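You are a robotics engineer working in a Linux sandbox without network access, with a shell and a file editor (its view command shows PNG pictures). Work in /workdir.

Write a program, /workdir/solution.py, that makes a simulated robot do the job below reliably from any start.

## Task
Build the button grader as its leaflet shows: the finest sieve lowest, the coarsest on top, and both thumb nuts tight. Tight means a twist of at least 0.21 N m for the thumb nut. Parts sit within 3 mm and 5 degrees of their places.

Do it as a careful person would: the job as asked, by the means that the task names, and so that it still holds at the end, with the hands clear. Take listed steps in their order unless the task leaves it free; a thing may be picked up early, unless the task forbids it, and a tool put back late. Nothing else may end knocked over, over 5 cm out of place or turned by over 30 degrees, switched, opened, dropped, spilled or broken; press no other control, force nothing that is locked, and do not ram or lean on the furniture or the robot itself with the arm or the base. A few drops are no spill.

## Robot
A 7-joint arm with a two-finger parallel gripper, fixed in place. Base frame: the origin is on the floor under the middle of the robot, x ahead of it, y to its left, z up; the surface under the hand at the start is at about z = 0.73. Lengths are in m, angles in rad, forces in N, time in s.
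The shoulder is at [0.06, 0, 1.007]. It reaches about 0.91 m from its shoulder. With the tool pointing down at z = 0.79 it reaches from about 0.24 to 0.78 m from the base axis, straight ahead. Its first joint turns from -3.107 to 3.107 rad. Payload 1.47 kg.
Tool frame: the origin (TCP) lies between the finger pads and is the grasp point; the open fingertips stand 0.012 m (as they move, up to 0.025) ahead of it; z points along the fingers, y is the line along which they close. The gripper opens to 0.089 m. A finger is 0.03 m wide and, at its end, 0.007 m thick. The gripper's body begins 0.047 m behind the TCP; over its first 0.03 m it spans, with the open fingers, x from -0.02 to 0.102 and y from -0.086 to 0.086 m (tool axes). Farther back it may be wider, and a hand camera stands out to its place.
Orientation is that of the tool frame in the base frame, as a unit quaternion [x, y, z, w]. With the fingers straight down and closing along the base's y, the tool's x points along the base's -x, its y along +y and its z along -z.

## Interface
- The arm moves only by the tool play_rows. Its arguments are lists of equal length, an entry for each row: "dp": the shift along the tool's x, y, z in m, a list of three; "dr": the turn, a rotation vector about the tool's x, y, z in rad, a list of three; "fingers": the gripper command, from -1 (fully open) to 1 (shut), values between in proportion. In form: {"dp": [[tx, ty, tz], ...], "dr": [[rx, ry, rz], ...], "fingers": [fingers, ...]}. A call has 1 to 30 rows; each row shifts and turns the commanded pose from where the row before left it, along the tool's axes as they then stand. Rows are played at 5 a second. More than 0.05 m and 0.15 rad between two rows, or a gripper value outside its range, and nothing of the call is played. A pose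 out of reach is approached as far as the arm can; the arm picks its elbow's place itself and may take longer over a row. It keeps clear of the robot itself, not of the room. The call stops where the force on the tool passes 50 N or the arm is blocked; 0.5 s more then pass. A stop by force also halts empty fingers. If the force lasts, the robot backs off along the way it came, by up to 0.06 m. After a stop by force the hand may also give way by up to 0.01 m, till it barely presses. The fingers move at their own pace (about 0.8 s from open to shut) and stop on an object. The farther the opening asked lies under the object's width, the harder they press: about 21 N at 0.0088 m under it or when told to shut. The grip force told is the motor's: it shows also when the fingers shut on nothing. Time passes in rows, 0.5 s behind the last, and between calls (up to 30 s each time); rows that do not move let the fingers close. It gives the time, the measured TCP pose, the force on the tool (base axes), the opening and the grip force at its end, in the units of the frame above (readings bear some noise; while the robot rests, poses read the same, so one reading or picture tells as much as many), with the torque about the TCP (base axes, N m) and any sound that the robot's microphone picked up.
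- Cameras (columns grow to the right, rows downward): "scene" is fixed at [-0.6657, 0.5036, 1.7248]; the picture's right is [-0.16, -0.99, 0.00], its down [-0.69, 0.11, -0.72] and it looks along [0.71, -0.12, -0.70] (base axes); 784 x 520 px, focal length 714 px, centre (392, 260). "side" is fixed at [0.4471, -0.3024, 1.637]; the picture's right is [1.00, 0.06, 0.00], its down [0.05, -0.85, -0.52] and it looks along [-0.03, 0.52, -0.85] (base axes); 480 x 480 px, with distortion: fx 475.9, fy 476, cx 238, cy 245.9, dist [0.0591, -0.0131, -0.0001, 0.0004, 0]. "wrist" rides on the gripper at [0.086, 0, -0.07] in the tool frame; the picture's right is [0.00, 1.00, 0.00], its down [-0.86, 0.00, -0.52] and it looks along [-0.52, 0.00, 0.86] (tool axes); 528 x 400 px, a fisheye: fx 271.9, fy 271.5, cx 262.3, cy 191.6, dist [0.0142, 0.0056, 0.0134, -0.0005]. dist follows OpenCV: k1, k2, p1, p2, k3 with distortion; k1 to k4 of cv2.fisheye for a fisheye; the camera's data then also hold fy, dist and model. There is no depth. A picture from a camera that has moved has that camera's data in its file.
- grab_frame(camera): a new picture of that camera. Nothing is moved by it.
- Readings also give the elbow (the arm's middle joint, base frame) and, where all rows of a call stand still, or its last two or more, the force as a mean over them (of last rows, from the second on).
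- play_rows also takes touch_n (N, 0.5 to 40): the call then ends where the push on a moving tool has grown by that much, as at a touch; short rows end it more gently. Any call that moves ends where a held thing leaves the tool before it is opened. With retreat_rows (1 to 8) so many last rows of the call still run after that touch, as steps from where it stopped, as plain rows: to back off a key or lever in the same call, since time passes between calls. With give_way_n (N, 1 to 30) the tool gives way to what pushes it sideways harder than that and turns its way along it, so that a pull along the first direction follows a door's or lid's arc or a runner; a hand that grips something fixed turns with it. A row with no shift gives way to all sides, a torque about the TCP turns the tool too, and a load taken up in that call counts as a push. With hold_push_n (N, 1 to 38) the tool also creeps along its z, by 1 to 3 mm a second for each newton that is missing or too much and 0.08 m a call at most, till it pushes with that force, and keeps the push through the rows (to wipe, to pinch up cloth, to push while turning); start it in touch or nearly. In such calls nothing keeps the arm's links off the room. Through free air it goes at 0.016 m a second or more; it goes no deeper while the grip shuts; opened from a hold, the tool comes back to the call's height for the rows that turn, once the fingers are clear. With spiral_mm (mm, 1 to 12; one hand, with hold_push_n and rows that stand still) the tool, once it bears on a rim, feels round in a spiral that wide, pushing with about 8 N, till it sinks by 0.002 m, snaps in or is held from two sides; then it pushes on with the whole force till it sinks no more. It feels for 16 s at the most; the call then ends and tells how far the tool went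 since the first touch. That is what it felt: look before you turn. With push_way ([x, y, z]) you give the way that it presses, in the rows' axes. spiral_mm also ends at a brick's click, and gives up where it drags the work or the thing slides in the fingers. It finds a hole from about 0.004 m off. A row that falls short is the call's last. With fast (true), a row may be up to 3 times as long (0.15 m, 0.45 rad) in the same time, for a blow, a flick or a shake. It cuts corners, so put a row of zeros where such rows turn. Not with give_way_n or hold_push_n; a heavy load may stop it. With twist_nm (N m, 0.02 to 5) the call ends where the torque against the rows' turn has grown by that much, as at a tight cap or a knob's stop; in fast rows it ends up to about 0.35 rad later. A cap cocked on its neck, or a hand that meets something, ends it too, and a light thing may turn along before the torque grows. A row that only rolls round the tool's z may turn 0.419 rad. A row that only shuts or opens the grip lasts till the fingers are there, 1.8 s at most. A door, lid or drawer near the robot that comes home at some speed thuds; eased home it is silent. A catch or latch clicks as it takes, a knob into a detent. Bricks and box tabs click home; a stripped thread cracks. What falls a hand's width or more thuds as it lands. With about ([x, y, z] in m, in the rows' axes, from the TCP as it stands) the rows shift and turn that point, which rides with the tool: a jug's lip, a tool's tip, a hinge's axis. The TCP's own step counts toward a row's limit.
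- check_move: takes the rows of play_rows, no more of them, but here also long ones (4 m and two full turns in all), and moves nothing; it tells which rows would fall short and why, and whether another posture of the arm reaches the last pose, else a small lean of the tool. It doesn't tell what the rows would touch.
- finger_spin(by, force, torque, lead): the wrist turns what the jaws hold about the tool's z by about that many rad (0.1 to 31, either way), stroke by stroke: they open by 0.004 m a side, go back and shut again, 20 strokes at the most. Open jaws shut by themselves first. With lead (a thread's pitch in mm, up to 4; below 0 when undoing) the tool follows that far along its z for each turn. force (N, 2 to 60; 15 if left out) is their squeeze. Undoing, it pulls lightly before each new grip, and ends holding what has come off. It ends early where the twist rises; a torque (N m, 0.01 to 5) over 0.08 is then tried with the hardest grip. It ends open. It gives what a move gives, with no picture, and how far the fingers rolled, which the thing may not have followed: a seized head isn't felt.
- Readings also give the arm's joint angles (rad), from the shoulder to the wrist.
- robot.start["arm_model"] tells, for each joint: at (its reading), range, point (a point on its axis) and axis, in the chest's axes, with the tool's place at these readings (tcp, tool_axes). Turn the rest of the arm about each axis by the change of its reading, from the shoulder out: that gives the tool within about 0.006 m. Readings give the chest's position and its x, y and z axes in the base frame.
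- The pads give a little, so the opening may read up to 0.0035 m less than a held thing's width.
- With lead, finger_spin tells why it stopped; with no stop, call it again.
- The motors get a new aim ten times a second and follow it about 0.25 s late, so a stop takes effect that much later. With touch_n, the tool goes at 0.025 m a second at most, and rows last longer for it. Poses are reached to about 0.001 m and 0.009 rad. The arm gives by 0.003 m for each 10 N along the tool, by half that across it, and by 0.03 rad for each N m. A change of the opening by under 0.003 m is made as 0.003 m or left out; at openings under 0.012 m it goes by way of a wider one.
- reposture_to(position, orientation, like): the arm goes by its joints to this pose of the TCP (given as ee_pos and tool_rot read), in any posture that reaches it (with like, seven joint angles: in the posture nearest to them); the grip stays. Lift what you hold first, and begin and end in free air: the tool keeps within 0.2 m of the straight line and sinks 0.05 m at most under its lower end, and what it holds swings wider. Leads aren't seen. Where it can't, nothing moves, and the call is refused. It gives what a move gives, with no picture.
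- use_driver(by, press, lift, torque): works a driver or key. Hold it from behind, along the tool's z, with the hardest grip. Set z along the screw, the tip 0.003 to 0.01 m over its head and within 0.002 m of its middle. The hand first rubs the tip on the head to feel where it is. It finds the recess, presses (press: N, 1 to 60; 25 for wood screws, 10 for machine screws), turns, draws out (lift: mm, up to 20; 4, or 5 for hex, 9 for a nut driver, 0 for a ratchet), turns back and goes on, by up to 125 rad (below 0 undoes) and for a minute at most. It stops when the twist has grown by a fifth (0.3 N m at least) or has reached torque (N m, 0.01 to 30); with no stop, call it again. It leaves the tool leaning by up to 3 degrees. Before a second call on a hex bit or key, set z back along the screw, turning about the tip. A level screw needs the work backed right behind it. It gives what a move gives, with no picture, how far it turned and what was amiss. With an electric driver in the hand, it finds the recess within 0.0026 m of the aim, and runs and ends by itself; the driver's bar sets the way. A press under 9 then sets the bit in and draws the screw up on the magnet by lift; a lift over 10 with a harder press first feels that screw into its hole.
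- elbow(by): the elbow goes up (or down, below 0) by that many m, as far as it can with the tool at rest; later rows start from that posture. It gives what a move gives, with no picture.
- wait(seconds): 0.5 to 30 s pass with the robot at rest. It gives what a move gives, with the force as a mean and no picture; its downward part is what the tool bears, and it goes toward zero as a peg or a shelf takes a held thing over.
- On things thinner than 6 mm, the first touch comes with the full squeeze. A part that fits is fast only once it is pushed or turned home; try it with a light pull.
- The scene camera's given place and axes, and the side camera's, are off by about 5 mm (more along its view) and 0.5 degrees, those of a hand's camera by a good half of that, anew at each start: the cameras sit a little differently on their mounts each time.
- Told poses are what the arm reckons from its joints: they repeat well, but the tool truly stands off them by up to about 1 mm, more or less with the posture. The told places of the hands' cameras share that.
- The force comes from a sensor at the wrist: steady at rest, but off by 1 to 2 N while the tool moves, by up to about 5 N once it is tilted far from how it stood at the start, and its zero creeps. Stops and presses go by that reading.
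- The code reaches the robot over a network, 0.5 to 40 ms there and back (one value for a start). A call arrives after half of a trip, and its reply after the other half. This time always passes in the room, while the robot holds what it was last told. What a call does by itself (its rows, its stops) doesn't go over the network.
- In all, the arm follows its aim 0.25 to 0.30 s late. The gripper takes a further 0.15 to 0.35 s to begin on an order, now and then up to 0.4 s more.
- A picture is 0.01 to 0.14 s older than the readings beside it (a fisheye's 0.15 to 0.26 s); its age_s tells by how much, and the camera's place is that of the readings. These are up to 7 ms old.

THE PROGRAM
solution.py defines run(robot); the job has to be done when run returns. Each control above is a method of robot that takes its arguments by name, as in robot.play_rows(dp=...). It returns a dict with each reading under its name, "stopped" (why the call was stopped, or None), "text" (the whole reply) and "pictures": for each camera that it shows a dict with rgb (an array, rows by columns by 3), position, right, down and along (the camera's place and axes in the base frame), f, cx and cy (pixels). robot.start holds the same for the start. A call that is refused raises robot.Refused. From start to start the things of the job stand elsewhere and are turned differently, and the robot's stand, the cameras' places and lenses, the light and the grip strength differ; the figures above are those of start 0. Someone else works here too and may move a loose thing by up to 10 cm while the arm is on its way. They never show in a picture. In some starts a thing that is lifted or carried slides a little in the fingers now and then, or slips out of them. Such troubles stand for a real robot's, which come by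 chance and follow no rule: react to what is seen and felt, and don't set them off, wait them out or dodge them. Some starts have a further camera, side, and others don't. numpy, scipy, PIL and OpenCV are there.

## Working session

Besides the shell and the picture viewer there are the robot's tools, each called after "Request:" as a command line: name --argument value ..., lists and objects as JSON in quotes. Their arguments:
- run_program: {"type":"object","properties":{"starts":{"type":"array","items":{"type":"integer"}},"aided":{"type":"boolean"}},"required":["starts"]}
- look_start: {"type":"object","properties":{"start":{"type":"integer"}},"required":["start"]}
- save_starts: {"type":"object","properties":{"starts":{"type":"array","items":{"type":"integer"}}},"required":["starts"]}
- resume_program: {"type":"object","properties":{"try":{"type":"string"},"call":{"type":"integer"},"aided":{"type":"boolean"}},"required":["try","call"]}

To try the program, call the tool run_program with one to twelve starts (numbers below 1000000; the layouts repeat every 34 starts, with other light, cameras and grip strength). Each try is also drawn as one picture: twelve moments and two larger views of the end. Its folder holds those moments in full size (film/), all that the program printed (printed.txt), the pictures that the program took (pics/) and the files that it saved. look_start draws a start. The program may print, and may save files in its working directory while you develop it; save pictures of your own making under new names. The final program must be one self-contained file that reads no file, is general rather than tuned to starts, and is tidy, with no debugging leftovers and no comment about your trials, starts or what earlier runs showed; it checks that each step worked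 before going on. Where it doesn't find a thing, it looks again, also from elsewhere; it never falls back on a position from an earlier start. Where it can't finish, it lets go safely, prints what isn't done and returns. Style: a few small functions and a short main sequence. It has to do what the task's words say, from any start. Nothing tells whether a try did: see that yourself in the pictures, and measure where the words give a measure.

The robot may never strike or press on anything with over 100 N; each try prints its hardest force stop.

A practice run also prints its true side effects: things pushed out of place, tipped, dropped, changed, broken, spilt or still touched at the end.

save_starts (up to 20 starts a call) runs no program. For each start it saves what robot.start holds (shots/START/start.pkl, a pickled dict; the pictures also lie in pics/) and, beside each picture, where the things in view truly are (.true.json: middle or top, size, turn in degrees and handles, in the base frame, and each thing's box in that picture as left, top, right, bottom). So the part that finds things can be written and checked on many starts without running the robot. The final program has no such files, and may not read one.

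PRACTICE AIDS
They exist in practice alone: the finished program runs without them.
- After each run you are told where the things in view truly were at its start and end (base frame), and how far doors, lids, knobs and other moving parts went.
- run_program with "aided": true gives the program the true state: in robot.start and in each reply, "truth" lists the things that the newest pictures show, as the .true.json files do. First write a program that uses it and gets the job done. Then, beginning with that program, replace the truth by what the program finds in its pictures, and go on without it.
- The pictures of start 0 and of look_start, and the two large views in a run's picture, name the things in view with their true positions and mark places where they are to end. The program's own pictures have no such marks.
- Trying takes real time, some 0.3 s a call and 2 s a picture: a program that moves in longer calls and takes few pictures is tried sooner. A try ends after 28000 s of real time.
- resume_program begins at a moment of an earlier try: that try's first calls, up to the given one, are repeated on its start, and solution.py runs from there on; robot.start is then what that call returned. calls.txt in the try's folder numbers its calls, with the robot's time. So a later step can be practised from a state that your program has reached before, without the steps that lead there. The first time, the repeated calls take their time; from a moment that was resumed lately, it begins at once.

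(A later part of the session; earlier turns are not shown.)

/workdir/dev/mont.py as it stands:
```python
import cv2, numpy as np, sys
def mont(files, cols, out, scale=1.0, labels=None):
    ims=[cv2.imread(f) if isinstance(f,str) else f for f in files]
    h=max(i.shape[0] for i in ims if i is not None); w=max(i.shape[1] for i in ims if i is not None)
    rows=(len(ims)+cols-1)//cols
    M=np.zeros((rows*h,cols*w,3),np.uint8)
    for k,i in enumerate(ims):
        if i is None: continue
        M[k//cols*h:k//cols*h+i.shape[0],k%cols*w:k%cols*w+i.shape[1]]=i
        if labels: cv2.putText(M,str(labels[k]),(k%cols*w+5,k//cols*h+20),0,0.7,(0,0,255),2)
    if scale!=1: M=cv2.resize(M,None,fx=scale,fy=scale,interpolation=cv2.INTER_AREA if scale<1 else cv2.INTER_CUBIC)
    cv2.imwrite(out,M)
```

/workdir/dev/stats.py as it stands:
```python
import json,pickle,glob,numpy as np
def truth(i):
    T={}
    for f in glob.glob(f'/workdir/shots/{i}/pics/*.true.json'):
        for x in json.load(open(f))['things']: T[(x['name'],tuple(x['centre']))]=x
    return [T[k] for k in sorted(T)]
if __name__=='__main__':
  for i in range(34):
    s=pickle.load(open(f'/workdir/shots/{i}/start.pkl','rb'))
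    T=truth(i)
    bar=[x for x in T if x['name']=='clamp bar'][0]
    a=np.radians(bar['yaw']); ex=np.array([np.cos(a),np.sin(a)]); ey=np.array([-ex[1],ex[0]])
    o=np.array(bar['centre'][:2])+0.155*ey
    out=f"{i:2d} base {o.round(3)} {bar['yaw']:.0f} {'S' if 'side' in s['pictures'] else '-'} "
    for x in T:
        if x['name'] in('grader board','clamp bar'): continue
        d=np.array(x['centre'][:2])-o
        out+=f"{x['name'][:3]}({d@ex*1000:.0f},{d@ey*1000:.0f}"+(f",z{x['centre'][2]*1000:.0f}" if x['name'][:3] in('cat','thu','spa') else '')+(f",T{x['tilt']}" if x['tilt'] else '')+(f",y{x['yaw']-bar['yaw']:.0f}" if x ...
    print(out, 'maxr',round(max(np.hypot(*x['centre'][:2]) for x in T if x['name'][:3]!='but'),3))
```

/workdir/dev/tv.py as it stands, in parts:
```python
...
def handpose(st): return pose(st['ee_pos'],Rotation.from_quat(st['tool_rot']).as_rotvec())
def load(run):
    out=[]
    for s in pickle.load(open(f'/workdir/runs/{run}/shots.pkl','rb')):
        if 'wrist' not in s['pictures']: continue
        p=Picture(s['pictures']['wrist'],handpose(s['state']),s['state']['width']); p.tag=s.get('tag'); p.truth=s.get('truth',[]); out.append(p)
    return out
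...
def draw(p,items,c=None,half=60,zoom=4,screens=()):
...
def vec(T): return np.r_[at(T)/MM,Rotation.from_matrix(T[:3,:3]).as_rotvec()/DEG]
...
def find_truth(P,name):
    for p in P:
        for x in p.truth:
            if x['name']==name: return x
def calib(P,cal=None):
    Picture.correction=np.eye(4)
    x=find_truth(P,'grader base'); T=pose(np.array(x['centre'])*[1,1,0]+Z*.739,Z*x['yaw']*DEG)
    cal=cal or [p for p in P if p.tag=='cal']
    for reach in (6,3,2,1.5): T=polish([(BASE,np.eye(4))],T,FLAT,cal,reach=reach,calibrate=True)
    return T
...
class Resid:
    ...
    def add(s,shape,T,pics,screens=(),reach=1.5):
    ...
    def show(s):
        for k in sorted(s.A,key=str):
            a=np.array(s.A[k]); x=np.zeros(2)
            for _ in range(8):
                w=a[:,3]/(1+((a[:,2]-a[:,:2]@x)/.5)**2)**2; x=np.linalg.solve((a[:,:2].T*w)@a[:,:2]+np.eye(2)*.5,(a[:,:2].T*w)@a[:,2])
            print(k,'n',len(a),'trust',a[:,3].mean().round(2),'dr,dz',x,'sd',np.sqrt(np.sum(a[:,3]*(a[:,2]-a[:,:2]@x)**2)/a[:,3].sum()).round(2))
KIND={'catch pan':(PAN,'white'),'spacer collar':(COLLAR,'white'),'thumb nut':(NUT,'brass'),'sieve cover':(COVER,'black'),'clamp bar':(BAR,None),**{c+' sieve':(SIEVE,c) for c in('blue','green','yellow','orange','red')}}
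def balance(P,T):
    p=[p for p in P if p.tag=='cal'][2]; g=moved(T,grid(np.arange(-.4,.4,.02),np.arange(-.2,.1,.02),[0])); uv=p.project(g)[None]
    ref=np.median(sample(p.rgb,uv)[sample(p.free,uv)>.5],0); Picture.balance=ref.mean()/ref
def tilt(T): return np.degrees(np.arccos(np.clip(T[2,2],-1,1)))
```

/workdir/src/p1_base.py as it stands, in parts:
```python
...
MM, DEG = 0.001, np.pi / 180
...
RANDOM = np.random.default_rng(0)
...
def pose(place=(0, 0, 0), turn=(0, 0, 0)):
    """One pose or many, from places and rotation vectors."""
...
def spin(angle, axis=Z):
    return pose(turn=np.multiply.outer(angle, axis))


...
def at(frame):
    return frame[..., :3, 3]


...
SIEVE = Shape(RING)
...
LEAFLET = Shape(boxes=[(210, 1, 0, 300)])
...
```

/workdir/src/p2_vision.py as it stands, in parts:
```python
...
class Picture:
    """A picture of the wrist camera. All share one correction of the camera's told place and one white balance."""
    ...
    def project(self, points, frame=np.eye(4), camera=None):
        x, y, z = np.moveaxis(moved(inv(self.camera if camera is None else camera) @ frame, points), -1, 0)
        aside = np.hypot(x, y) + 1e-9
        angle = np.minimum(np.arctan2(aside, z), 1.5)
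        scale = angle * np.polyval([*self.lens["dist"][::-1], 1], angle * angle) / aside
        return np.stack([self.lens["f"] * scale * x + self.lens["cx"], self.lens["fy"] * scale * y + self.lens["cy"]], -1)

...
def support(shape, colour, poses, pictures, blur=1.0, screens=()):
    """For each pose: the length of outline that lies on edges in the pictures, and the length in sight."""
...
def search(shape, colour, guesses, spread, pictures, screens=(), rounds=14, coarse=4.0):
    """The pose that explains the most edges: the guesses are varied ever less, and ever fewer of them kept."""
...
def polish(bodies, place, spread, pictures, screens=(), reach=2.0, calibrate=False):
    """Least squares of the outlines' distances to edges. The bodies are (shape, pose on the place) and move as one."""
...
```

Request:
run_program --starts '[22,26,23,24,11,9,20,16]' --aided true

```text
start 22: the program crashed; ended at 37 s after 28 calls; force stops 0; side effects: none; picture: runs/011_start22/film.png
truly, at the start (base frame, m): catch pan middle [0.695, 0.25, 0.752], turned 61.0 degrees; blue sieve middle [0.135, 0.409, 0.753], turned -34.0 degrees; green sieve middle [0.537, 0.276, 0.753], turned -45.0 degrees; yellow sieve middle [0.18, 0.633, 0.753], turned -45.0 degrees; orange sieve middle [0.39, 0.168, 0.753], turned -139.0 degrees; red sieve middle [0.276, 0.537, 0.753], turned -45.0 degrees; sieve cover middle [0.028, 0.525, 0.753], turned 104.0 degrees; clamp bar middle [0.279, 0.279, 0.758], turned -45.0 degrees; spacer collar middle [0.598, 0.008, 0.747], turned 89.0 degrees; spacer collar middle [0.491, 0.08, 0.747], turned 9.0 degrees; thumb nut middle [0.676, 0.057, 0.744], turned -132.0 degrees; thumb nut middle [0.542, 0.142, 0.749], turned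 152.0 degrees; grader base middle [0.389, 0.389, 0.846], turned -45.0 degrees; grader board middle [0.354, 0.354, 0.74], turned -45.0 degrees
truly, at the end (base frame, m): catch pan middle [0.695, 0.25, 0.752], turned 61.0 degrees; blue sieve middle [0.135, 0.409, 0.753], turned -34.0 degrees; green sieve middle [0.537, 0.276, 0.753], turned -45.0 degrees; yellow sieve middle [0.18, 0.633, 0.753], turned -45.0 degrees; orange sieve middle [0.39, 0.168, 0.753], turned -139.0 degrees; red sieve middle [0.276, 0.537, 0.753], turned -45.0 degrees; sieve cover middle [0.028, 0.525, 0.753], turned 104.0 degrees; clamp bar middle [0.279, 0.279, 0.758], turned -45.0 degrees; spacer collar middle [0.598, 0.008, 0.747], turned 89.0 degrees; spacer collar middle [0.491, 0.08, 0.747], turned 9.0 degrees; thumb nut middle [0.676, 0.057, 0.744], turned -132.0 degrees; thumb nut middle [0.542, 0.142, 0.749], turned 152.0 degrees; grader base middle [0.389, 0.389, 0.846], turned -45.0 degrees; grader board middle [0.354, 0.354, 0.74], turned -45.0 degrees
fix [-0.9  2.9 -4.6 -0.   0.3 -0.3] board [  1.7 -50.3  -9.    0.    0.    0.1] 4.584033877
Traceback (most recent call last):
  File "solution.py", line 622, in run
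    x=[x for x in T if 'leaflet' in x['name'] or x['name'][:3]=='but'][0]
      ~~~~~~~~~~~~~~~~~~~~~~~~~~~~~~~~~~~~~~~~~~~~~~~~~~~~~~~~~~~~~~~~^^^
IndexError: list index out of range

start 26: the program crashed; ended at 36 s after 28 calls; force stops 0; side effects: none; picture: runs/011_start26/film.png
truly, at the start (base frame, m): catch pan middle [0.791, 0.059, 0.753], turned 16.0 degrees; blue sieve middle [0.276, 0.301, 0.753], turned -44.0 degrees; green sieve middle [0.643, 0.17, 0.753], turned -45.0 degrees; yellow sieve middle [0.286, 0.527, 0.753], turned -45.0 degrees; orange sieve middle [0.498, 0.035, 0.753], turned -79.0 degrees; red sieve middle [0.382, 0.431, 0.753], turned -45.0 degrees; sieve cover middle [0.154, 0.453, 0.753], turned -143.0 degrees; clamp bar middle [0.385, 0.173, 0.758], turned -45.0 degrees; spacer collar middle [0.759, -0.073, 0.738], turned -16.0 degrees; spacer collar middle [0.672, -0.17, 0.738], turned -161.0 degrees; thumb nut middle [0.639, -0.037, 0.749], turned -89.0 degrees; thumb nut middle [0.735, -0.13, 0.74], turned 60.0 degrees; grader base middle [0.495, 0.283, 0.846], turned -45.0 degrees; grader board middle [0.46, 0.247, 0.74], turned -45.0 degrees
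truly, at the end (base frame, m): catch pan middle [0.791, 0.059, 0.753], turned 16.0 degrees; blue sieve middle [0.276, 0.301, 0.753], turned -44.0 degrees; green sieve middle [0.643, 0.17, 0.753], turned -45.0 degrees; yellow sieve middle [0.286, 0.527, 0.753], turned -45.0 degrees; orange sieve middle [0.498, 0.035, 0.753], turned -79.0 degrees; red sieve middle [0.382, 0.431, 0.753], turned -45.0 degrees; sieve cover middle [0.154, 0.453, 0.753], turned -143.0 degrees; clamp bar middle [0.385, 0.173, 0.758], turned -45.0 degrees; spacer collar middle [0.759, -0.073, 0.738], turned -16.0 degrees; spacer collar middle [0.672, -0.17, 0.738], turned -161.0 degrees; thumb nut middle [0.639, -0.037, 0.749], turned -89.0 degrees; thumb nut middle [0.735, -0.13, 0.74], turned 60.0 degrees; grader base middle [0.495, 0.283, 0.846], turned -45.0 degrees; grader board middle [0.46, 0.247, 0.74], turned -45.0 degrees
fix [-4.8 -1.3 -1.7 -0.3  0.2  0. ] board [  0.2 -49.8  -9.    0.    0.   -0. ] 5.7063464
Traceback (most recent call last):
  File "solution.py", line 622, in run
    x=[x for x in T if 'leaflet' in x['name'] or x['name'][:3]=='but'][0]
      ~~~~~~~~~~~~~~~~~~~~~~~~~~~~~~~~~~~~~~~~~~~~~~~~~~~~~~~~~~~~~~~~^^^
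IndexError: list index out of range

start 23: the program ran to its end; ended at 153 s after 99 calls; force stops 0; side effects: none; picture: runs/011_start23/film.png
truly, at the start (base frame, m): catch pan middle [0.721, 0.204, 0.753], turned -40.0 degrees; blue sieve middle [0.173, 0.506, 0.753], turned -45.0 degrees; green sieve middle [0.537, 0.346, 0.753], turned -45.0 degrees; yellow sieve middle [0.18, 0.704, 0.753], turned -45.0 degrees; orange sieve middle [0.435, 0.244, 0.753], turned -45.0 degrees; red sieve middle [0.276, 0.608, 0.753], turned -45.0 degrees; sieve cover middle [-0.006, 0.567, 0.753], turned 18.0 degrees; clamp bar middle [0.279, 0.35, 0.758], turned -45.0 degrees; spacer collar middle [0.61, 0.161, 0.747], turned 50.0 degrees; spacer collar middle [0.675, 0.36, 0.738], turned -145.0 degrees; thumb nut middle [0.628, 0.089, 0.743], turned -70.0 degrees; thumb nut middle [0.707, 0.312, 0.742], turned 124.0 degrees; grader base middle [0.389, 0.46, 0.846], turned -45.0 degrees; grader board middle [0.354, 0.424, 0.74], turned -45.0 degrees; button grader leaflet middle [0.464, 0.724, 0.863], turned -47.0 degrees
truly, at the end (base frame, m): catch pan middle [0.721, 0.204, 0.753], turned -40.0 degrees; blue sieve middle [0.173, 0.506, 0.753], turned -45.0 degrees; green sieve middle [0.537, 0.346, 0.753], turned -45.0 degrees; yellow sieve middle [0.18, 0.704, 0.753], turned -45.0 degrees; orange sieve middle [0.435, 0.244, 0.753], turned -45.0 degrees; red sieve middle [0.276, 0.608, 0.753], turned -45.0 degrees; sieve cover middle [-0.006, 0.567, 0.753], turned 18.0 degrees; clamp bar middle [0.279, 0.35, 0.758], turned -45.0 degrees; spacer collar middle [0.61, 0.161, 0.747], turned 50.0 degrees; spacer collar middle [0.675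, 0.36, 0.738], turned -145.0 degrees; thumb nut middle [0.628, 0.089, 0.743], turned -70.0 degrees; thumb nut middle [0.707, 0.312, 0.742], turned 124.0 degrees; grader base middle [0.389, 0.46, 0.846], turned -45.0 degrees; grader board middle [0.354, 0.424, 0.74], turned -45.0 degrees; button grader leaflet middle [0.464, 0.724, 0.863], turned -47.0 degrees
fix [-1.4  2.9 -3.   0.1  0.1  0.5] board [  1.2 -50.3  -9.    0.    0.    0. ] 5.229769838999999
catch  [-100.8   88.2  184.1] catch  [ -28.6 -133.1  182.8] catch  [ 87.1  14.5 210.9] blue s [-135.9  -45.   184.7] blue s [ 99.2 -94.7 187. ] green  [-144.3   60.8  181. ] green  [  14.  -135.4  184. ] orange [-126.4   62.4  183.4] orange [   5.7 -134.7  186.7] sieve  [-112.2  -85.5  185.5] sieve  [126.6 -54.4 180.8] spacer [-72.2  69.1 144.6] spacer [-21.3 -95.8 144.3] spacer [ 93.7  35.9 145.9] spacer [-88.1  51.6 144.2] spacer [  4.5 -94.9 147.9] spacer [ 46.   45.2 147. ] thumb  [-62.5  78.4 144.6] thumb  [-31.5 -93.2 148.3] thumb  [100.9  18.2 144.7] thumb  [-80.2  55.2 142.3] thumb  [ -5.6 -97.5 144.6] thumb  [ 49.6  40.6 143.7] 6.291994648999999

start 24: the program crashed; ended at 41 s after 28 calls; force stops 0; side effects: none; picture: runs/011_start24/film.png
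truly, at the start (base frame, m): catch pan middle [0.849, 0.159, 0.753], turned 76.0 degrees; blue sieve middle [0.315, 0.435, 0.753], turned -45.0 degrees; green sieve middle [0.679, 0.276, 0.753], turned -45.0 degrees; yellow sieve middle [0.322, 0.633, 0.753], turned -45.0 degrees; orange sieve middle [0.561, 0.174, 0.753], turned -61.0 degrees; red sieve middle [0.417, 0.537, 0.753], turned -45.0 degrees; sieve cover middle [0.195, 0.571, 0.753], turned -47.0 degrees; clamp bar middle [0.421, 0.279, 0.758], turned -45.0 degrees; spacer collar middle [0.635, 0.006, 0.747], turned 115.0 degrees; spacer collar middle [0.779, 0.013, 0.741], turned 49.0 degrees; thumb nut middle [0.739, -0.014, 0.741], turned 148.0 degrees; thumb nut middle [0.795, 0.062, 0.749], turned 141.0 degrees
truly, at the end (base frame, m): catch pan middle [0.849, 0.159, 0.753], turned 76.0 degrees; blue sieve middle [0.315, 0.435, 0.753], turned -45.0 degrees; green sieve middle [0.679, 0.276, 0.753], turned -45.0 degrees; yellow sieve middle [0.322, 0.633, 0.753], turned -45.0 degrees; orange sieve middle [0.561, 0.174, 0.753], turned -61.0 degrees; red sieve middle [0.417, 0.537, 0.753], turned -45.0 degrees; sieve cover middle [0.195, 0.571, 0.753], turned -47.0 degrees; clamp bar middle [0.421, 0.279, 0.758], turned -45.0 degrees; spacer collar middle [0.635, 0.006, 0.747], turned 115.0 degrees; spacer collar middle [0.779, 0.013, 0.741], turned 49.0 degrees; thumb nut middle [0.739, -0.014, 0.741], turned 148.0 degrees; thumb nut middle [0.795, 0.062, 0.749], turned 141.0 degrees; grader base middle [0.53, 0.389, 0.846], turned -45.0 degrees; grader board middle [0.495, 0.354, 0.74], turned -45.0 degrees
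fix [-1.9  0.3 -0.1 -0.   0.2  0.5] board [  0.5 -50.5  -9.    0.    0.   -0.1] 5.749201926
Traceback (most recent call last):
  File "solution.py", line 622, in run
    x=[x for x in T if 'leaflet' in x['name'] or x['name'][:3]=='but'][0]
      ~~~~~~~~~~~~~~~~~~~~~~~~~~~~~~~~~~~~~~~~~~~~~~~~~~~~~~~~~~~~~~~~^^^
IndexError: list index out of range

start 11: the program crashed; ended at 15 s after 8 calls; force stops 0; side effects: none; picture: runs/011_start11/film.png
truly, at the start (base frame, m): catch pan middle [0.69, -0.056, 0.752], turned -43.0 degrees; blue sieve middle [0.302, 0.408, 0.753], turned 141.0 degrees; green sieve middle [0.679, 0.276, 0.753], turned -45.0 degrees; yellow sieve middle [0.322, 0.633, 0.753], turned -45.0 degrees; orange sieve middle [0.517, 0.128, 0.753], turned 5.0 degrees; red sieve middle [0.417, 0.537, 0.753], turned -45.0 degrees; sieve cover middle [0.183, 0.548, 0.753], turned 62.0 degrees; clamp bar middle [0.421, 0.279, 0.758], turned -45.0 degrees; spacer collar middle [0.759, 0.045, 0.747], turned 16.0 degrees; spacer collar middle [0.826, 0.264, 0.742], turned -162.0 degrees; thumb nut middle [0.649, 0.156, 0.749], turned 52.0 degrees; thumb nut middle [0.706, 0.063, 0.749], turned 118.0 degrees
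truly, at the end (base frame, m): catch pan middle [0.69, -0.056, 0.752], turned -43.0 degrees; blue sieve middle [0.302, 0.408, 0.753], turned 141.0 degrees; green sieve middle [0.679, 0.276, 0.753], turned -45.0 degrees; yellow sieve middle [0.322, 0.633, 0.753], turned -45.0 degrees; orange sieve middle [0.517, 0.128, 0.753], turned 5.0 degrees; red sieve middle [0.417, 0.537, 0.753], turned -45.0 degrees; sieve cover middle [0.183, 0.548, 0.753], turned 62.0 degrees; clamp bar middle [0.421, 0.279, 0.758], turned -45.0 degrees; spacer collar middle [0.759, 0.045, 0.747], turned 16.0 degrees; spacer collar middle [0.826, 0.264, 0.742], turned -162.0 degrees; thumb nut middle [0.649, 0.156, 0.749], turned 52.0 degrees; thumb nut middle [0.706, 0.063, 0.749], turned 118.0 degrees; grader base middle [0.53, 0.389, 0.846], turned -45.0 degrees; grader board middle [0.495, 0.354, 0.74], turned -45.0 degrees; button grader leaflet middle [0.666, 0.626, 0.863], turned -56.0 degrees
Traceback (most recent call last):
  File "solution.py", line 616, in run
    TAG[0]='first'; find_base(b); TAG[0]='cal'; calibrate(b)
                                                ~~~~~~~~~^^^
  File "solution.py", line 582, in calibrate
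    travel(bench, [hand])
    ~~~~~~^^^^^^^^^^^^^^^
  File "solution.py", line 530, in travel
    raise Trouble("no free way")
<run_path>.Trouble: no free way

start 9: the program ran to its end; ended at 156 s after 99 calls; force stops 0; side effects: none; picture: runs/011_start9/film.png
truly, at the start (base frame, m): catch pan middle [0.704, 0.188, 0.753], turned 108.0 degrees; blue sieve middle [0.144, 0.433, 0.753], turned 56.0 degrees; green sieve middle [0.537, 0.276, 0.753], turned -45.0 degrees; yellow sieve middle [0.18, 0.633, 0.753], turned -45.0 degrees; orange sieve middle [0.464, 0.185, 0.753], turned -44.0 degrees; red sieve middle [0.276, 0.537, 0.753], turned -45.0 degrees; sieve cover middle [0.027, 0.509, 0.753], turned 64.0 degrees; clamp bar middle [0.279, 0.279, 0.758], turned -45.0 degrees; spacer collar middle [0.409, 0.08, 0.747], turned -45.0 degrees; spacer collar middle [0.626, 0.299, 0.747], turned -15.0 degrees; thumb nut middle [0.558, -0.05, 0.742], turned 119.0 degrees; thumb nut middle [0.455, 0.052, 0.749], turned 155.0 degrees; grader base middle [0.389, 0.389, 0.846], turned -45.0 degrees; grader board middle [0.354, 0.354, 0.74], turned -45.0 degrees; button grader leaflet middle [0.526, 0.624, 0.863], turned -46.0 degrees
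truly, at the end (base frame, m): catch pan middle [0.704, 0.188, 0.753], turned 108.0 degrees; blue sieve middle [0.144, 0.433, 0.753], turned 56.0 degrees; green sieve middle [0.537, 0.276, 0.753], turned -45.0 degrees; yellow sieve middle [0.18, 0.633, 0.753], turned -45.0 degrees; orange sieve middle [0.464, 0.185, 0.753], turned -44.0 degrees; red sieve middle [0.276, 0.537, 0.753], turned -45.0 degrees; sieve cover middle [0.027, 0.509, 0.753], turned 64.0 degrees; clamp bar middle [0.279, 0.279, 0.758], turned -45.0 degrees; spacer collar middle [0.409, 0.08, 0.747], turned -45.0 degrees; spacer collar middle [0.626, 0.299, 0.747], turned -15.0 degrees; thumb nut middle [0.558, -0.05, 0.742], turned 119.0 degrees; thumb nut middle [0.455, 0.052, 0.749], turned 155.0 degrees; grader board middle [0.354, 0.354, 0.74], turned -45.0 degrees; grader base middle [0.389, 0.389, 0.846], turned -45.0 degrees
fix [ 0.8 -0.3 -4.4  0.1  0.3 -0. ] board [  0.1 -50.2  -9.    0.    0.    0. ] 4.888764376999999
catch  [-97.3  92.5 183.3] catch  [ -32.5 -136.2  181.7] catch  [ 79.7  42.1 165.8] blue s [-137.   -47.2  183.5] blue s [105.3 -93.2 180.6] green  [-137.3   75.6  180.1] green  [   1.9 -131.9  187.3] orange [-115.7   82.5  183.6] orange [ -11.8 -143.9  182.8] sieve  [-121.7  -79.5  184. ] sieve  [125.6 -63.1 179.6] spacer [-68.1  76.6 142.7] spacer [-26.6 -98.4 143.1] spacer [102.4  21.2 140.8] spacer [-86.9  55.7 144.9] spacer [  1.  -97.9 145. ] spacer [ 91.   49.  147.2] thumb  [-43.4  97.4 142.8] thumb  [-56.  -82.6 144. ] thumb  [103.5  -9.7 144.7] thumb  [-60.2  78.8 142. ] thumb  [-36.6 -94.3 143.9] thumb  [102.4  11.7 143.6] 6.042512112

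start 20: the program ran to its end; ended at 168 s after 102 calls; force stops 0; side effects: none; picture: runs/011_start20/film.png
truly, at the start (base frame, m): catch pan middle [0.565, -0.401, 0.753], turned 75.0 degrees; blue sieve middle [0.43, 0.135, 0.753], turned -90.0 degrees; green sieve middle [0.575, -0.235, 0.753], turned -90.0 degrees; yellow sieve middle [0.487, 0.271, 0.753], turned -177.0 degrees; orange sieve middle [0.386, -0.246, 0.753], turned 158.0 degrees; red sieve middle [0.575, 0.135, 0.753], turned -90.0 degrees; sieve cover middle [0.364, 0.255, 0.753], turned -1.0 degrees; clamp bar middle [0.395, -0.05, 0.758], turned -90.0 degrees; spacer collar middle [0.682, -0.388, 0.741], turned 88.0 degrees; spacer collar middle [0.378, -0.416, 0.747], turned -6.0 degrees; thumb nut middle [0.447, -0.346, 0.749], turned 155.0 degrees; thumb nut middle [0.41, -0.498, 0.74], turned -151.0 degrees; grader base middle [0.55, -0.05, 0.846], turned -90.0 degrees; grader board middle [0.5, -0.05, 0.74], turned -90.0 degrees
truly, at the end (base frame, m): catch pan middle [0.565, -0.401, 0.753], turned 75.0 degrees; blue sieve middle [0.43, 0.135, 0.753], turned -90.0 degrees; green sieve middle [0.575, -0.235, 0.753], turned -90.0 degrees; yellow sieve middle [0.487, 0.271, 0.753], turned -177.0 degrees; orange sieve middle [0.386, -0.246, 0.753], turned 158.0 degrees; red sieve middle [0.575, 0.135, 0.753], turned -90.0 degrees; sieve cover middle [0.364, 0.255, 0.753], turned -1.0 degrees; clamp bar middle [0.395, -0.05, 0.758], turned -90.0 degrees; spacer collar middle [0.682, -0.388, 0.741], turned 88.0 degrees; spacer collar middle [0.378, -0.416, 0.747], turned -6.0 degrees; thumb nut middle [0.447, -0.346, 0.749], turned 155.0 degrees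; thumb nut middle [0.41, -0.498, 0.74], turned -151.0 degrees; grader board middle [0.5, -0.05, 0.74], turned -90.0 degrees
fix [-1.3  0.1  1.8  0.  -0.2 -0.2] board [  1.4 -50.2  -9.    0.    0.    0. ] 4.728689152
catch  [ 20.6 137.6 180.1] catch  [-127.3  -50.1  179.7] catch  [ 99.5 -48.7 185.5] blue s [-107.8   90.   180.9] blue s [ -23.6 -134.   175.8] green  [ -5.6 144.  188.6] green  [-111.3  -78.5  178.5] orange [ 16.2 139.2 178.9] orange [-128.3  -51.7  175. ] sieve  [-129.7   43.9  178.5] sieve  [  29.7 -133.1  187. ] spacer [ -4.1 106.2 137.9] spacer [-86.3 -47.3 140.1] spacer [ 30.6 -50.4 152.5] spacer [ 35.7  92.5 137.4] spacer [-96.7 -12.5 138.7] spacer [ 62.6 -77.3 136.4] thumb  [ 20.2 101.7 136.2] thumb  [-91.1 -29.6 138. ] thumb  [ 76.2 -65.  138.1] thumb  [ 41.9  92.2 137.3] thumb  [-96.1  -7.1 139.1] thumb  [ 59.8 -79.2 138.5] 5.990027431

start 16: the program crashed; ended at 38 s after 28 calls; force stops 0; side effects: none; picture: runs/011_start16/film.png
truly, at the start (base frame, m): catch pan middle [0.647, -0.509, 0.753], turned 116.0 degrees; blue sieve middle [0.378, 0.039, 0.753], turned 167.0 degrees; green sieve middle [0.575, -0.335, 0.753], turned -90.0 degrees; yellow sieve middle [0.575, 0.17, 0.753], turned -90.0 degrees; orange sieve middle [0.43, -0.335, 0.753], turned -90.0 degrees; red sieve middle [0.575, 0.035, 0.753], turned -90.0 degrees; sieve cover middle [0.408, 0.186, 0.753], turned 54.0 degrees; clamp bar middle [0.395, -0.15, 0.758], turned -90.0 degrees; spacer collar middle [0.361, -0.582, 0.742], turned 108.0 degrees; spacer collar middle [0.409, -0.593, 0.738], turned 166.0 degrees; thumb nut middle [0.543, -0.495, 0.749], turned 32.0 degrees; thumb nut middle [0.478, -0.519, 0.749], turned -101.0 degrees
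truly, at the end (base frame, m): catch pan middle [0.647, -0.509, 0.753], turned 116.0 degrees; blue sieve middle [0.378, 0.039, 0.753], turned 167.0 degrees; green sieve middle [0.575, -0.335, 0.753], turned -90.0 degrees; yellow sieve middle [0.575, 0.17, 0.753], turned -90.0 degrees; orange sieve middle [0.43, -0.335, 0.753], turned -90.0 degrees; red sieve middle [0.575, 0.035, 0.753], turned -90.0 degrees; sieve cover middle [0.408, 0.186, 0.753], turned 54.0 degrees; clamp bar middle [0.395, -0.15, 0.758], turned -90.0 degrees; spacer collar middle [0.361, -0.582, 0.742], turned 108.0 degrees; spacer collar middle [0.409, -0.593, 0.738], turned 166.0 degrees; thumb nut middle [0.543, -0.495, 0.749], turned 32.0 degrees; thumb nut middle [0.478, -0.519, 0.749], turned -101.0 degrees; grader base middle [0.55, -0.15, 0.846], turned -90.0 degrees; grader board middle [0.5, -0.15, 0.74], turned -90.0 degrees
fix [ 1.8  0.1 -6.  -0.1 -0.1  0.4] board [  1.3 -50.1  -9.    0.    0.    0. ] 4.961447724
Traceback (most recent call last):
  File "solution.py", line 622, in run
    x=[x for x in T if 'leaflet' in x['name'] or x['name'][:3]=='but'][0]
      ~~~~~~~~~~~~~~~~~~~~~~~~~~~~~~~~~~~~~~~~~~~~~~~~~~~~~~~~~~~~~~~~^^^
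IndexError: list index out of range
```

```bash
cd /workdir/dev; python - <<'E'
import re
s=open('tv.py').read()
s=s.replace("""    for s in pickle.load(open(f'/workdir/runs/{run}/shots.pkl','rb')):""","""    for s in shots(run):""")
s=s.replace("def load(run):","""def shots(run):
    out=[]
    with open(f'/workdir/runs/{run}/shots.pkl','rb') as f:
        while True:
            try: x=pickle.load(f)
            except EOFError: return out
            out+= x if isinstance(x,list) else [x]
def load(run):""").replace("p.truth=s.get('truth',[]);","p.truth=s.get('truth',[]); p.raw=s;")
s=s.replace("cal=cal or [p for p in P if p.tag=='cal']","cal=cal or [p for p in P if p.tag in('cal','over')]")
open('tv.py','w').write(s)
E
cat > t4.py <<'E'
from tv import *
from stats import truth
ims=[]
for run in sorted([r[14:] for r in glob.glob('/workdir/runs/01[01]_*')],key=lambda r:r[9:]):
    P=load(run)
    if len(P)<8: continue
    T=calib(P); x=find_truth(P,'grader base'); out=[run,vec(Picture.correction),(at(T)-x['centre'])[:2]/MM,round(vec(T)[5],2)]
    x=[x for x in truth(int(run[9:])) if x['name'][:3]=='but'][0]
    L=pose(np.array(x['centre'])*[1,1,0]+Z*.73,Z*x['yaw']*DEG); pics=[p for p in P if p.tag in('cal','over')]
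    G=[L@pose([0,-.0965,0],-X*a*DEG) for a in range(15,35,2)]; sp=np.r_[[5*MM]*3,.05,0,.02]
    F=search(LEAFLET,None,G,sp,pics); F=polish([(LEAFLET,np.eye(4))],F,sp,pics); f,l=support(LEAFLET,None,F[None],pics)
    print(*out,'leaf',vec(inv(L)@F).round(1),f/l)
    if len(ims)<6: ims.append(draw(pics[0],[(LEAFLET,F)],zoom=1))
mont(ims,3,'a.png')
E
python t4.py
```

```text
Traceback (most recent call last):
  File "/workdir/dev/t4.py", line 8, in <module>
    x=[x for x in truth(int(run[9:])) if x['name'][:3]=='but'][0]
      ~~~~~~~~~~~~~~~~~~~~~~~~~~~~~~~~~~~~~~~~~~~~~~~~~~~~~~~~^^^
IndexError: list index out of range
```

View /workdir/dev/a.png

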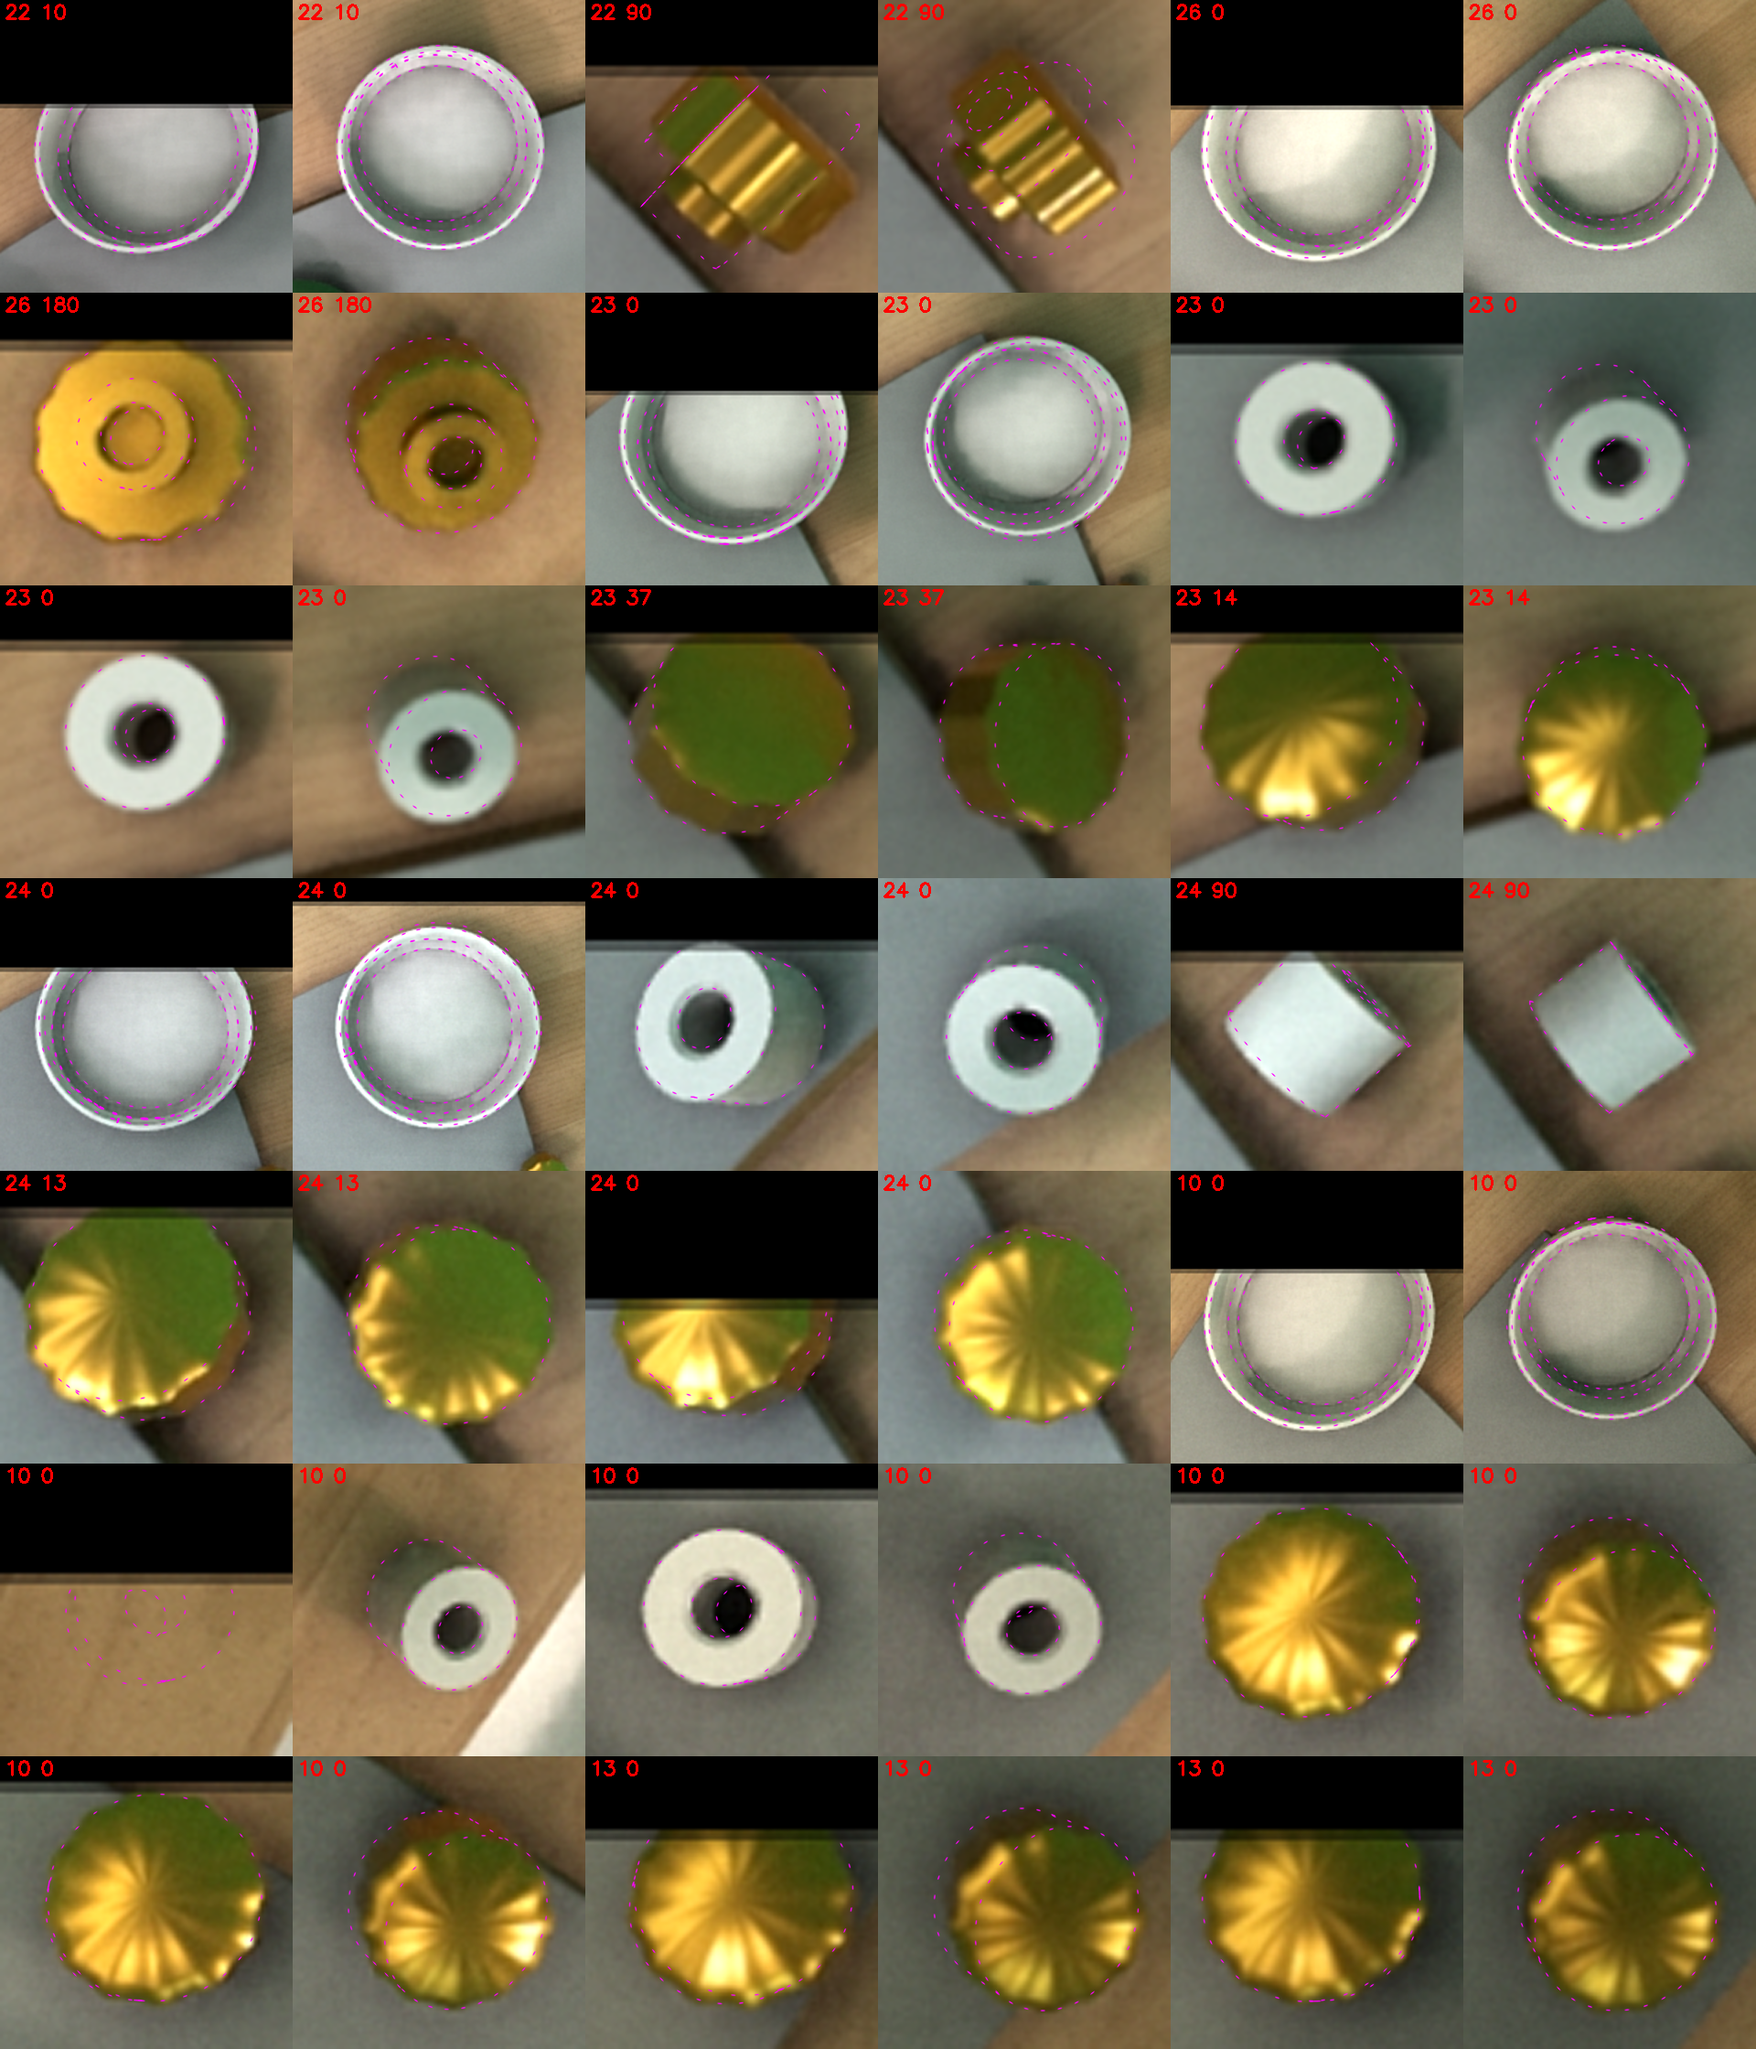

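```bash
cd /workdir/dev; sed -i "s/x=\[x for x in truth(int(run\[9:\])) if x\['name'\]\[:3\]=='but'\]\[0\]/x=find_truth(P,'button grader leaflet')\n    if not x: print(*out); continue/" t4.py; python t4.py
```

```text
010_start10 [ 1.5  -1.46 -1.51  0.11 -0.05  0.13] [-0.17  0.56] -89.93 leaf [ -0.8 -95.8   5.3 -29.9  -0.   -0.1] [0.84]
010_start13 [ 0.04  2.49  2.63 -0.06  0.16 -0.1 ] [-0.06  0.09] -135.04 leaf [  0.4 -95.3   5.7 -30.   -0.1  -0.3] [0.8]
011_start16 [ 1.54 -0.14 -5.34 -0.15 -0.06  0.09] [0.32 0.  ] -89.9 leaf [ -0.5 -94.7   5.5 -29.9   0.    0.1] [0.8]
011_start20 [-0.87 -0.51  2.5  -0.06 -0.26 -0.13] [0.62 0.43] -89.9 leaf [  0.  -94.2   6.2 -30.1  -0.   -0.1] [0.82]
010_start22 [-0.41  2.62 -3.82 -0.05  0.2  -0.07] [ 0.08 -0.35] -45.01 leaf [  0.7 -95.7   5.8 -30.    0.1   0.4] [0.83]
011_start22 [-0.45  2.58 -4.   -0.09  0.2  -0.12] [ 0.01 -0.4 ] -44.98 leaf [  0.6 -95.8   6.  -30.1   0.1   0.4] [0.82]
011_start23 [-1.45  2.86 -2.49  0.07  0.12  0.18] [-1.65 -0.01] -44.92 leaf [ -1.5 -96.3   5.3 -30.1  -0.   -0. ] [0.78]
010_start23 [-1.73  2.47 -2.35  0.03  0.16  0.18] [-1.65 -0.05] -44.91 leaf [ -1.6 -96.6   5.9 -30.3  -0.   -0.1] [0.82]
010_start24 [-2.58 -0.27 -0.16 -0.07  0.35  0.19] [ 0.23 -0.59] -45.02 leaf [  0.8 -96.2   5.5 -30.1  -0.   -0.2] [0.83]
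011_start24 [-2.56 -0.69  0.21 -0.1   0.3   0.21] [ 0.46 -0.46] -45.1 leaf [  1.1 -96.4   5.8 -30.   -0.1  -0.4] [0.79]
011_start26 [-4.35 -1.64 -0.9  -0.32  0.05  0.21] [-0.03  0.02] -44.99 leaf [  0.9 -95.    5.6 -30.    0.1   0.3] [0.79]
010_start26 [-4.97 -1.55 -0.36 -0.27  0.13  0.19] [0.12 0.33] -44.94 leaf [  0.4 -95.    5.7 -30.    0.1   0.3] [0.82]
011_start9 [ 0.52 -1.01 -3.31 -0.03  0.37 -0.26] [-0.69  0.66] -44.84 leaf [ -0.5 -94.9   5.9 -30.2   0.2   0.8] [0.8]
```

```bash
cd /workdir/dev; cat >> tv.py <<'E'
def groups(P):
    out=[]
    for p in P:
        if p.tag in KIND:
            xs=[x for x in p.truth if x['name']==p.tag]
            if not xs: continue
            x=min(xs,key=lambda x:norm(p.project(np.array([x['centre']]))[0]-[262,130])+1000*abs(norm((at(p.camera)-x['centre'])[:2])-.1))
            if out and out[-1][0]['centre']==x['centre']: out[-1][1].append(p)
            else: out.append((x,[p]))
    return out
E
cat > t5.py <<'E'
from tv import *
RS=collections.defaultdict(Resid)
for run in ['011_start23','011_start9','011_start20']:
    P=load(run); B=calib(P); balance(P,B)
    for x,pics in groups(P):
        shape,col=KIND[x['name']]
        t=time.time(); c=np.array(x['centre'])+RANDOM.normal(size=3)*3*MM
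        tl=[0,.2] if shape.size>.04 else [0,35*DEG,90*DEG,np.pi]
        G=[pose(c)@spin(y)@spin(k,Y) for k in tl for y in np.arange(0,2*np.pi,np.pi/6)]
        sp=np.r_[[5*MM]*3,[min(5*MM/shape.size,.35)]*2,0]
        T=search(shape,col,G,sp,pics); T0=T
        T=polish([(shape,np.eye(4))],T,sp,pics); f,l=support(shape,col,T[None],pics)
        print(run[9:],x['name'][:9],len(pics),'err',((at(T)-x['centre'])/MM).round(1),'tilt',x['tilt'],round(tilt(T0),1),round(tilt(T),1),'q',f/l,round(time.time()-t,1))
        if x['tilt']==0:
            T=pose(np.r_[at(T)[:2],x['centre'][2]]); T=polish([(shape,np.eye(4))],T,sp*[1,1,0,0,0,0],pics)
            RS['sieve' if shape is SIEVE else x['name']].add(shape,T,pics)
for k in RS: print(k); RS[k].show()
E
python t5.py | sed 's/np.float64//g'
```

```text
23 catch pan 3 err [-1.5  0.5 -1.1] tilt 0 0.3 0.2 q [0.64] 0.8
23 blue siev 2 err [-1.  -0.5  0.3] tilt 0 0.4 0.5 q [0.5] 0.6
23 green sie 2 err [-0.5  1.2 -0.1] tilt 0 0.7 0.4 q [0.47] 0.5
23 orange si 2 err [-1.1  0.5  0. ] tilt 0 0.7 0.5 q [0.56] 0.4
23 sieve cov 2 err [-1.2  0.6 -0.7] tilt 0 1.3 1.2 q [0.59] 0.3
23 spacer co 3 err [-1.1  0.2 -0.8] tilt 0 179.4 178.8 q [0.67] 0.3
23 spacer co 3 err [-0.8  0.6 -0.7] tilt 0 1.6 0.9 q [0.66] 0.4
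23 thumb nut 3 err [-1.8  0.5 -0.5] tilt 37 39.8 41.2 q [0.39] 0.4
23 thumb nut 3 err [-1.3  0.5 -1.3] tilt 14 13.1 12.6 q [0.43] 0.3
9 catch pan 3 err [0.3 0.2 0.2] tilt 0 0.4 0.1 q [0.66] 1.1
9 blue siev 2 err [-1.2  0.9  0.3] tilt 0 0.8 0.6 q [0.52] 0.4
9 green sie 2 err [0.  0.5 0.6] tilt 0 0.3 0.5 q [0.41] 0.4
9 orange si 2 err [-0.   1.1 -0.3] tilt 0 0.7 0.5 q [0.6] 0.7
9 sieve cov 2 err [-1.2  0.6 -0.9] tilt 0 0.5 0.2 q [0.68] 0.4
9 spacer co 3 err [ 0.8  0.5 -0.2] tilt 0 179.2 179.4 q [0.63] 0.2
9 spacer co 3 err [-0.3  0.9  0.4] tilt 0 178.8 179.6 q [0.7] 0.2
9 thumb nut 3 err [ 0.3  0.6 -1.6] tilt 14 17.3 16.8 q [0.46] 0.3
9 thumb nut 3 err [ 0.4  0.1 -0.8] tilt 0 3.6 3.9 q [0.48] 0.3
20 catch pan 3 err [ 0.6 -0.2  0.8] tilt 0 0.0 0.2 q [0.73] 0.7
20 blue siev 2 err [ 0.6  0.5 -0.2] tilt 0 0.6 0.8 q [0.55] 0.4
20 green sie 2 err [0.7 0.7 0.4] tilt 0 0.7 0.6 q [0.54] 0.5
20 orange si 2 err [ 0.8  0.1 -0.1] tilt 0 0.6 0.6 q [0.61] 0.6
20 sieve cov 2 err [ 0.4  0.6 -1.3] tilt 0 0.6 0.2 q [0.71] 0.5
20 spacer co 3 err [ 0.4  0.3 -0.4] tilt 90 94.0 92.6 q [0.51] 0.3
20 spacer co 3 err [ 0.4 -0.  -0.5] tilt 0 0.7 0.3 q [0.74] 0.2
20 thumb nut 3 err [ 0.4  0.7 -1.6] tilt 0 2.9 3.0 q [0.47] 0.3
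20 thumb nut 3 err [-0.2  0.1 -2. ] tilt 0 3.7 4.4 q [0.47] 0.3
catch pan
('c', (41.5), (-5.0)) n 291 trust 0.34 dr,dz [ 0.15 -0.17] sd 0.72
('c', (47.0), 'side') n 2 trust 0.56 dr,dz [0.02 0.  ] sd 0.45
('c', (47.0), (-14.0)) n 68 trust 0.74 dr,dz [-0.17  0.27] sd 0.92
('c', (47.0), (-5.0)) n 217 trust 0.27 dr,dz [0.07 0.08] sd 0.62
('c', (47.5), (-7.0)) n 52 trust 0.35 dr,dz [ 0.2  -0.06] sd 0.61
('c', (47.5), (14.0)) n 352 trust 0.65 dr,dz [0.04 0.2 ] sd 0.64
('c', (50.0), 'side') n 90 trust 0.9 dr,dz [ 0.04 -0.  ] sd 0.57
('c', (50.0), (-7.0)) n 140 trust 0.69 dr,dz [0.1  0.38] sd 0.63
('c', (50.0), (14.0)) n 351 trust 0.85 dr,dz [0.16 0.57] sd 0.58
sieve
('c', (41.5), (-14.0)) n 417 trust 0.46 dr,dz [0.04 0.97] sd 0.86
('c', (41.5), (-5.0)) n 518 trust 0.54 dr,dz [ 0.17 -1.1 ] sd 0.62
('c', (47.0), (-14.0)) n 115 trust 0.27 dr,dz [0.11 0.09] sd 0.43
('c', (47.0), (-5.0)) n 414 trust 0.36 dr,dz [0.35 0.33] sd 0.35
('c', (47.5), (-7.0)) n 74 trust 0.18 dr,dz [ 0.06 -0.02] sd 0.81
('c', (47.5), (14.0)) n 713 trust 0.63 dr,dz [0.21 0.14] sd 0.47
('c', (50.0), 'side') n 180 trust 0.44 dr,dz [-0. -0.] sd 0.67
('c', (50.0), (-7.0)) n 294 trust 0.26 dr,dz [ 0.04 -0.45] sd 0.62
('c', (50.0), (14.0)) n 708 trust 0.54 dr,dz [ 0.11 -0.24] sd 0.55
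sieve cover
('c', (16.0), 'side') n 48 trust 0.34 dr,dz [-0.47  0.  ] sd 0.62
('c', (16.0), (-3.0)) n 96 trust 0.37 dr,dz [-0.91  0.34] sd 0.41
('c', (16.0), (14.0)) n 192 trust 0.3 dr,dz [-0.3  -0.46] sd 0.63
('c', (47.0), (-14.0)) n 36 trust 0.37 dr,dz [-0.09  0.03] sd 0.75
('c', (50.0), 'side') n 12 trust 0.7 dr,dz [ 0.2 -0. ] sd 0.4
('c', (50.0), (-3.0)) n 240 trust 0.72 dr,dz [ 0.03 -0.64] sd 0.54
('c', (50.0), (-7.0)) n 99 trust 0.46 dr,dz [ 0.02 -0.05] sd 0.64
spacer collar
('c', (11.0), 'side') n 120 trust 0.6 dr,dz [ 0.06 -0.  ] sd 0.67
('c', (11.0), (-8.0)) n 169 trust 0.27 dr,dz [0.09 0.06] sd 0.46
('c', (11.0), (8.0)) n 330 trust 0.86 dr,dz [ 0.13 -0.21] sd 0.54
('c', (4.2), (-8.0)) n 3 trust 0.07 dr,dz [0.09 0.04] sd 0.36
('c', (4.2), (8.0)) n 180 trust 0.77 dr,dz [ 0.23 -0.92] sd 0.56
thumb nut
('c', (14.6), 'side') n 54 trust 0.48 dr,dz [ 0.05 -0.  ] sd 0.87
('c', (14.6), (-4.0)) n 131 trust 0.23 dr,dz [ 0.04 -0.34] sd 0.67
('c', (14.6), (10.0)) n 261 trust 0.42 dr,dz [-0.12 -0.69] sd 0.69
```

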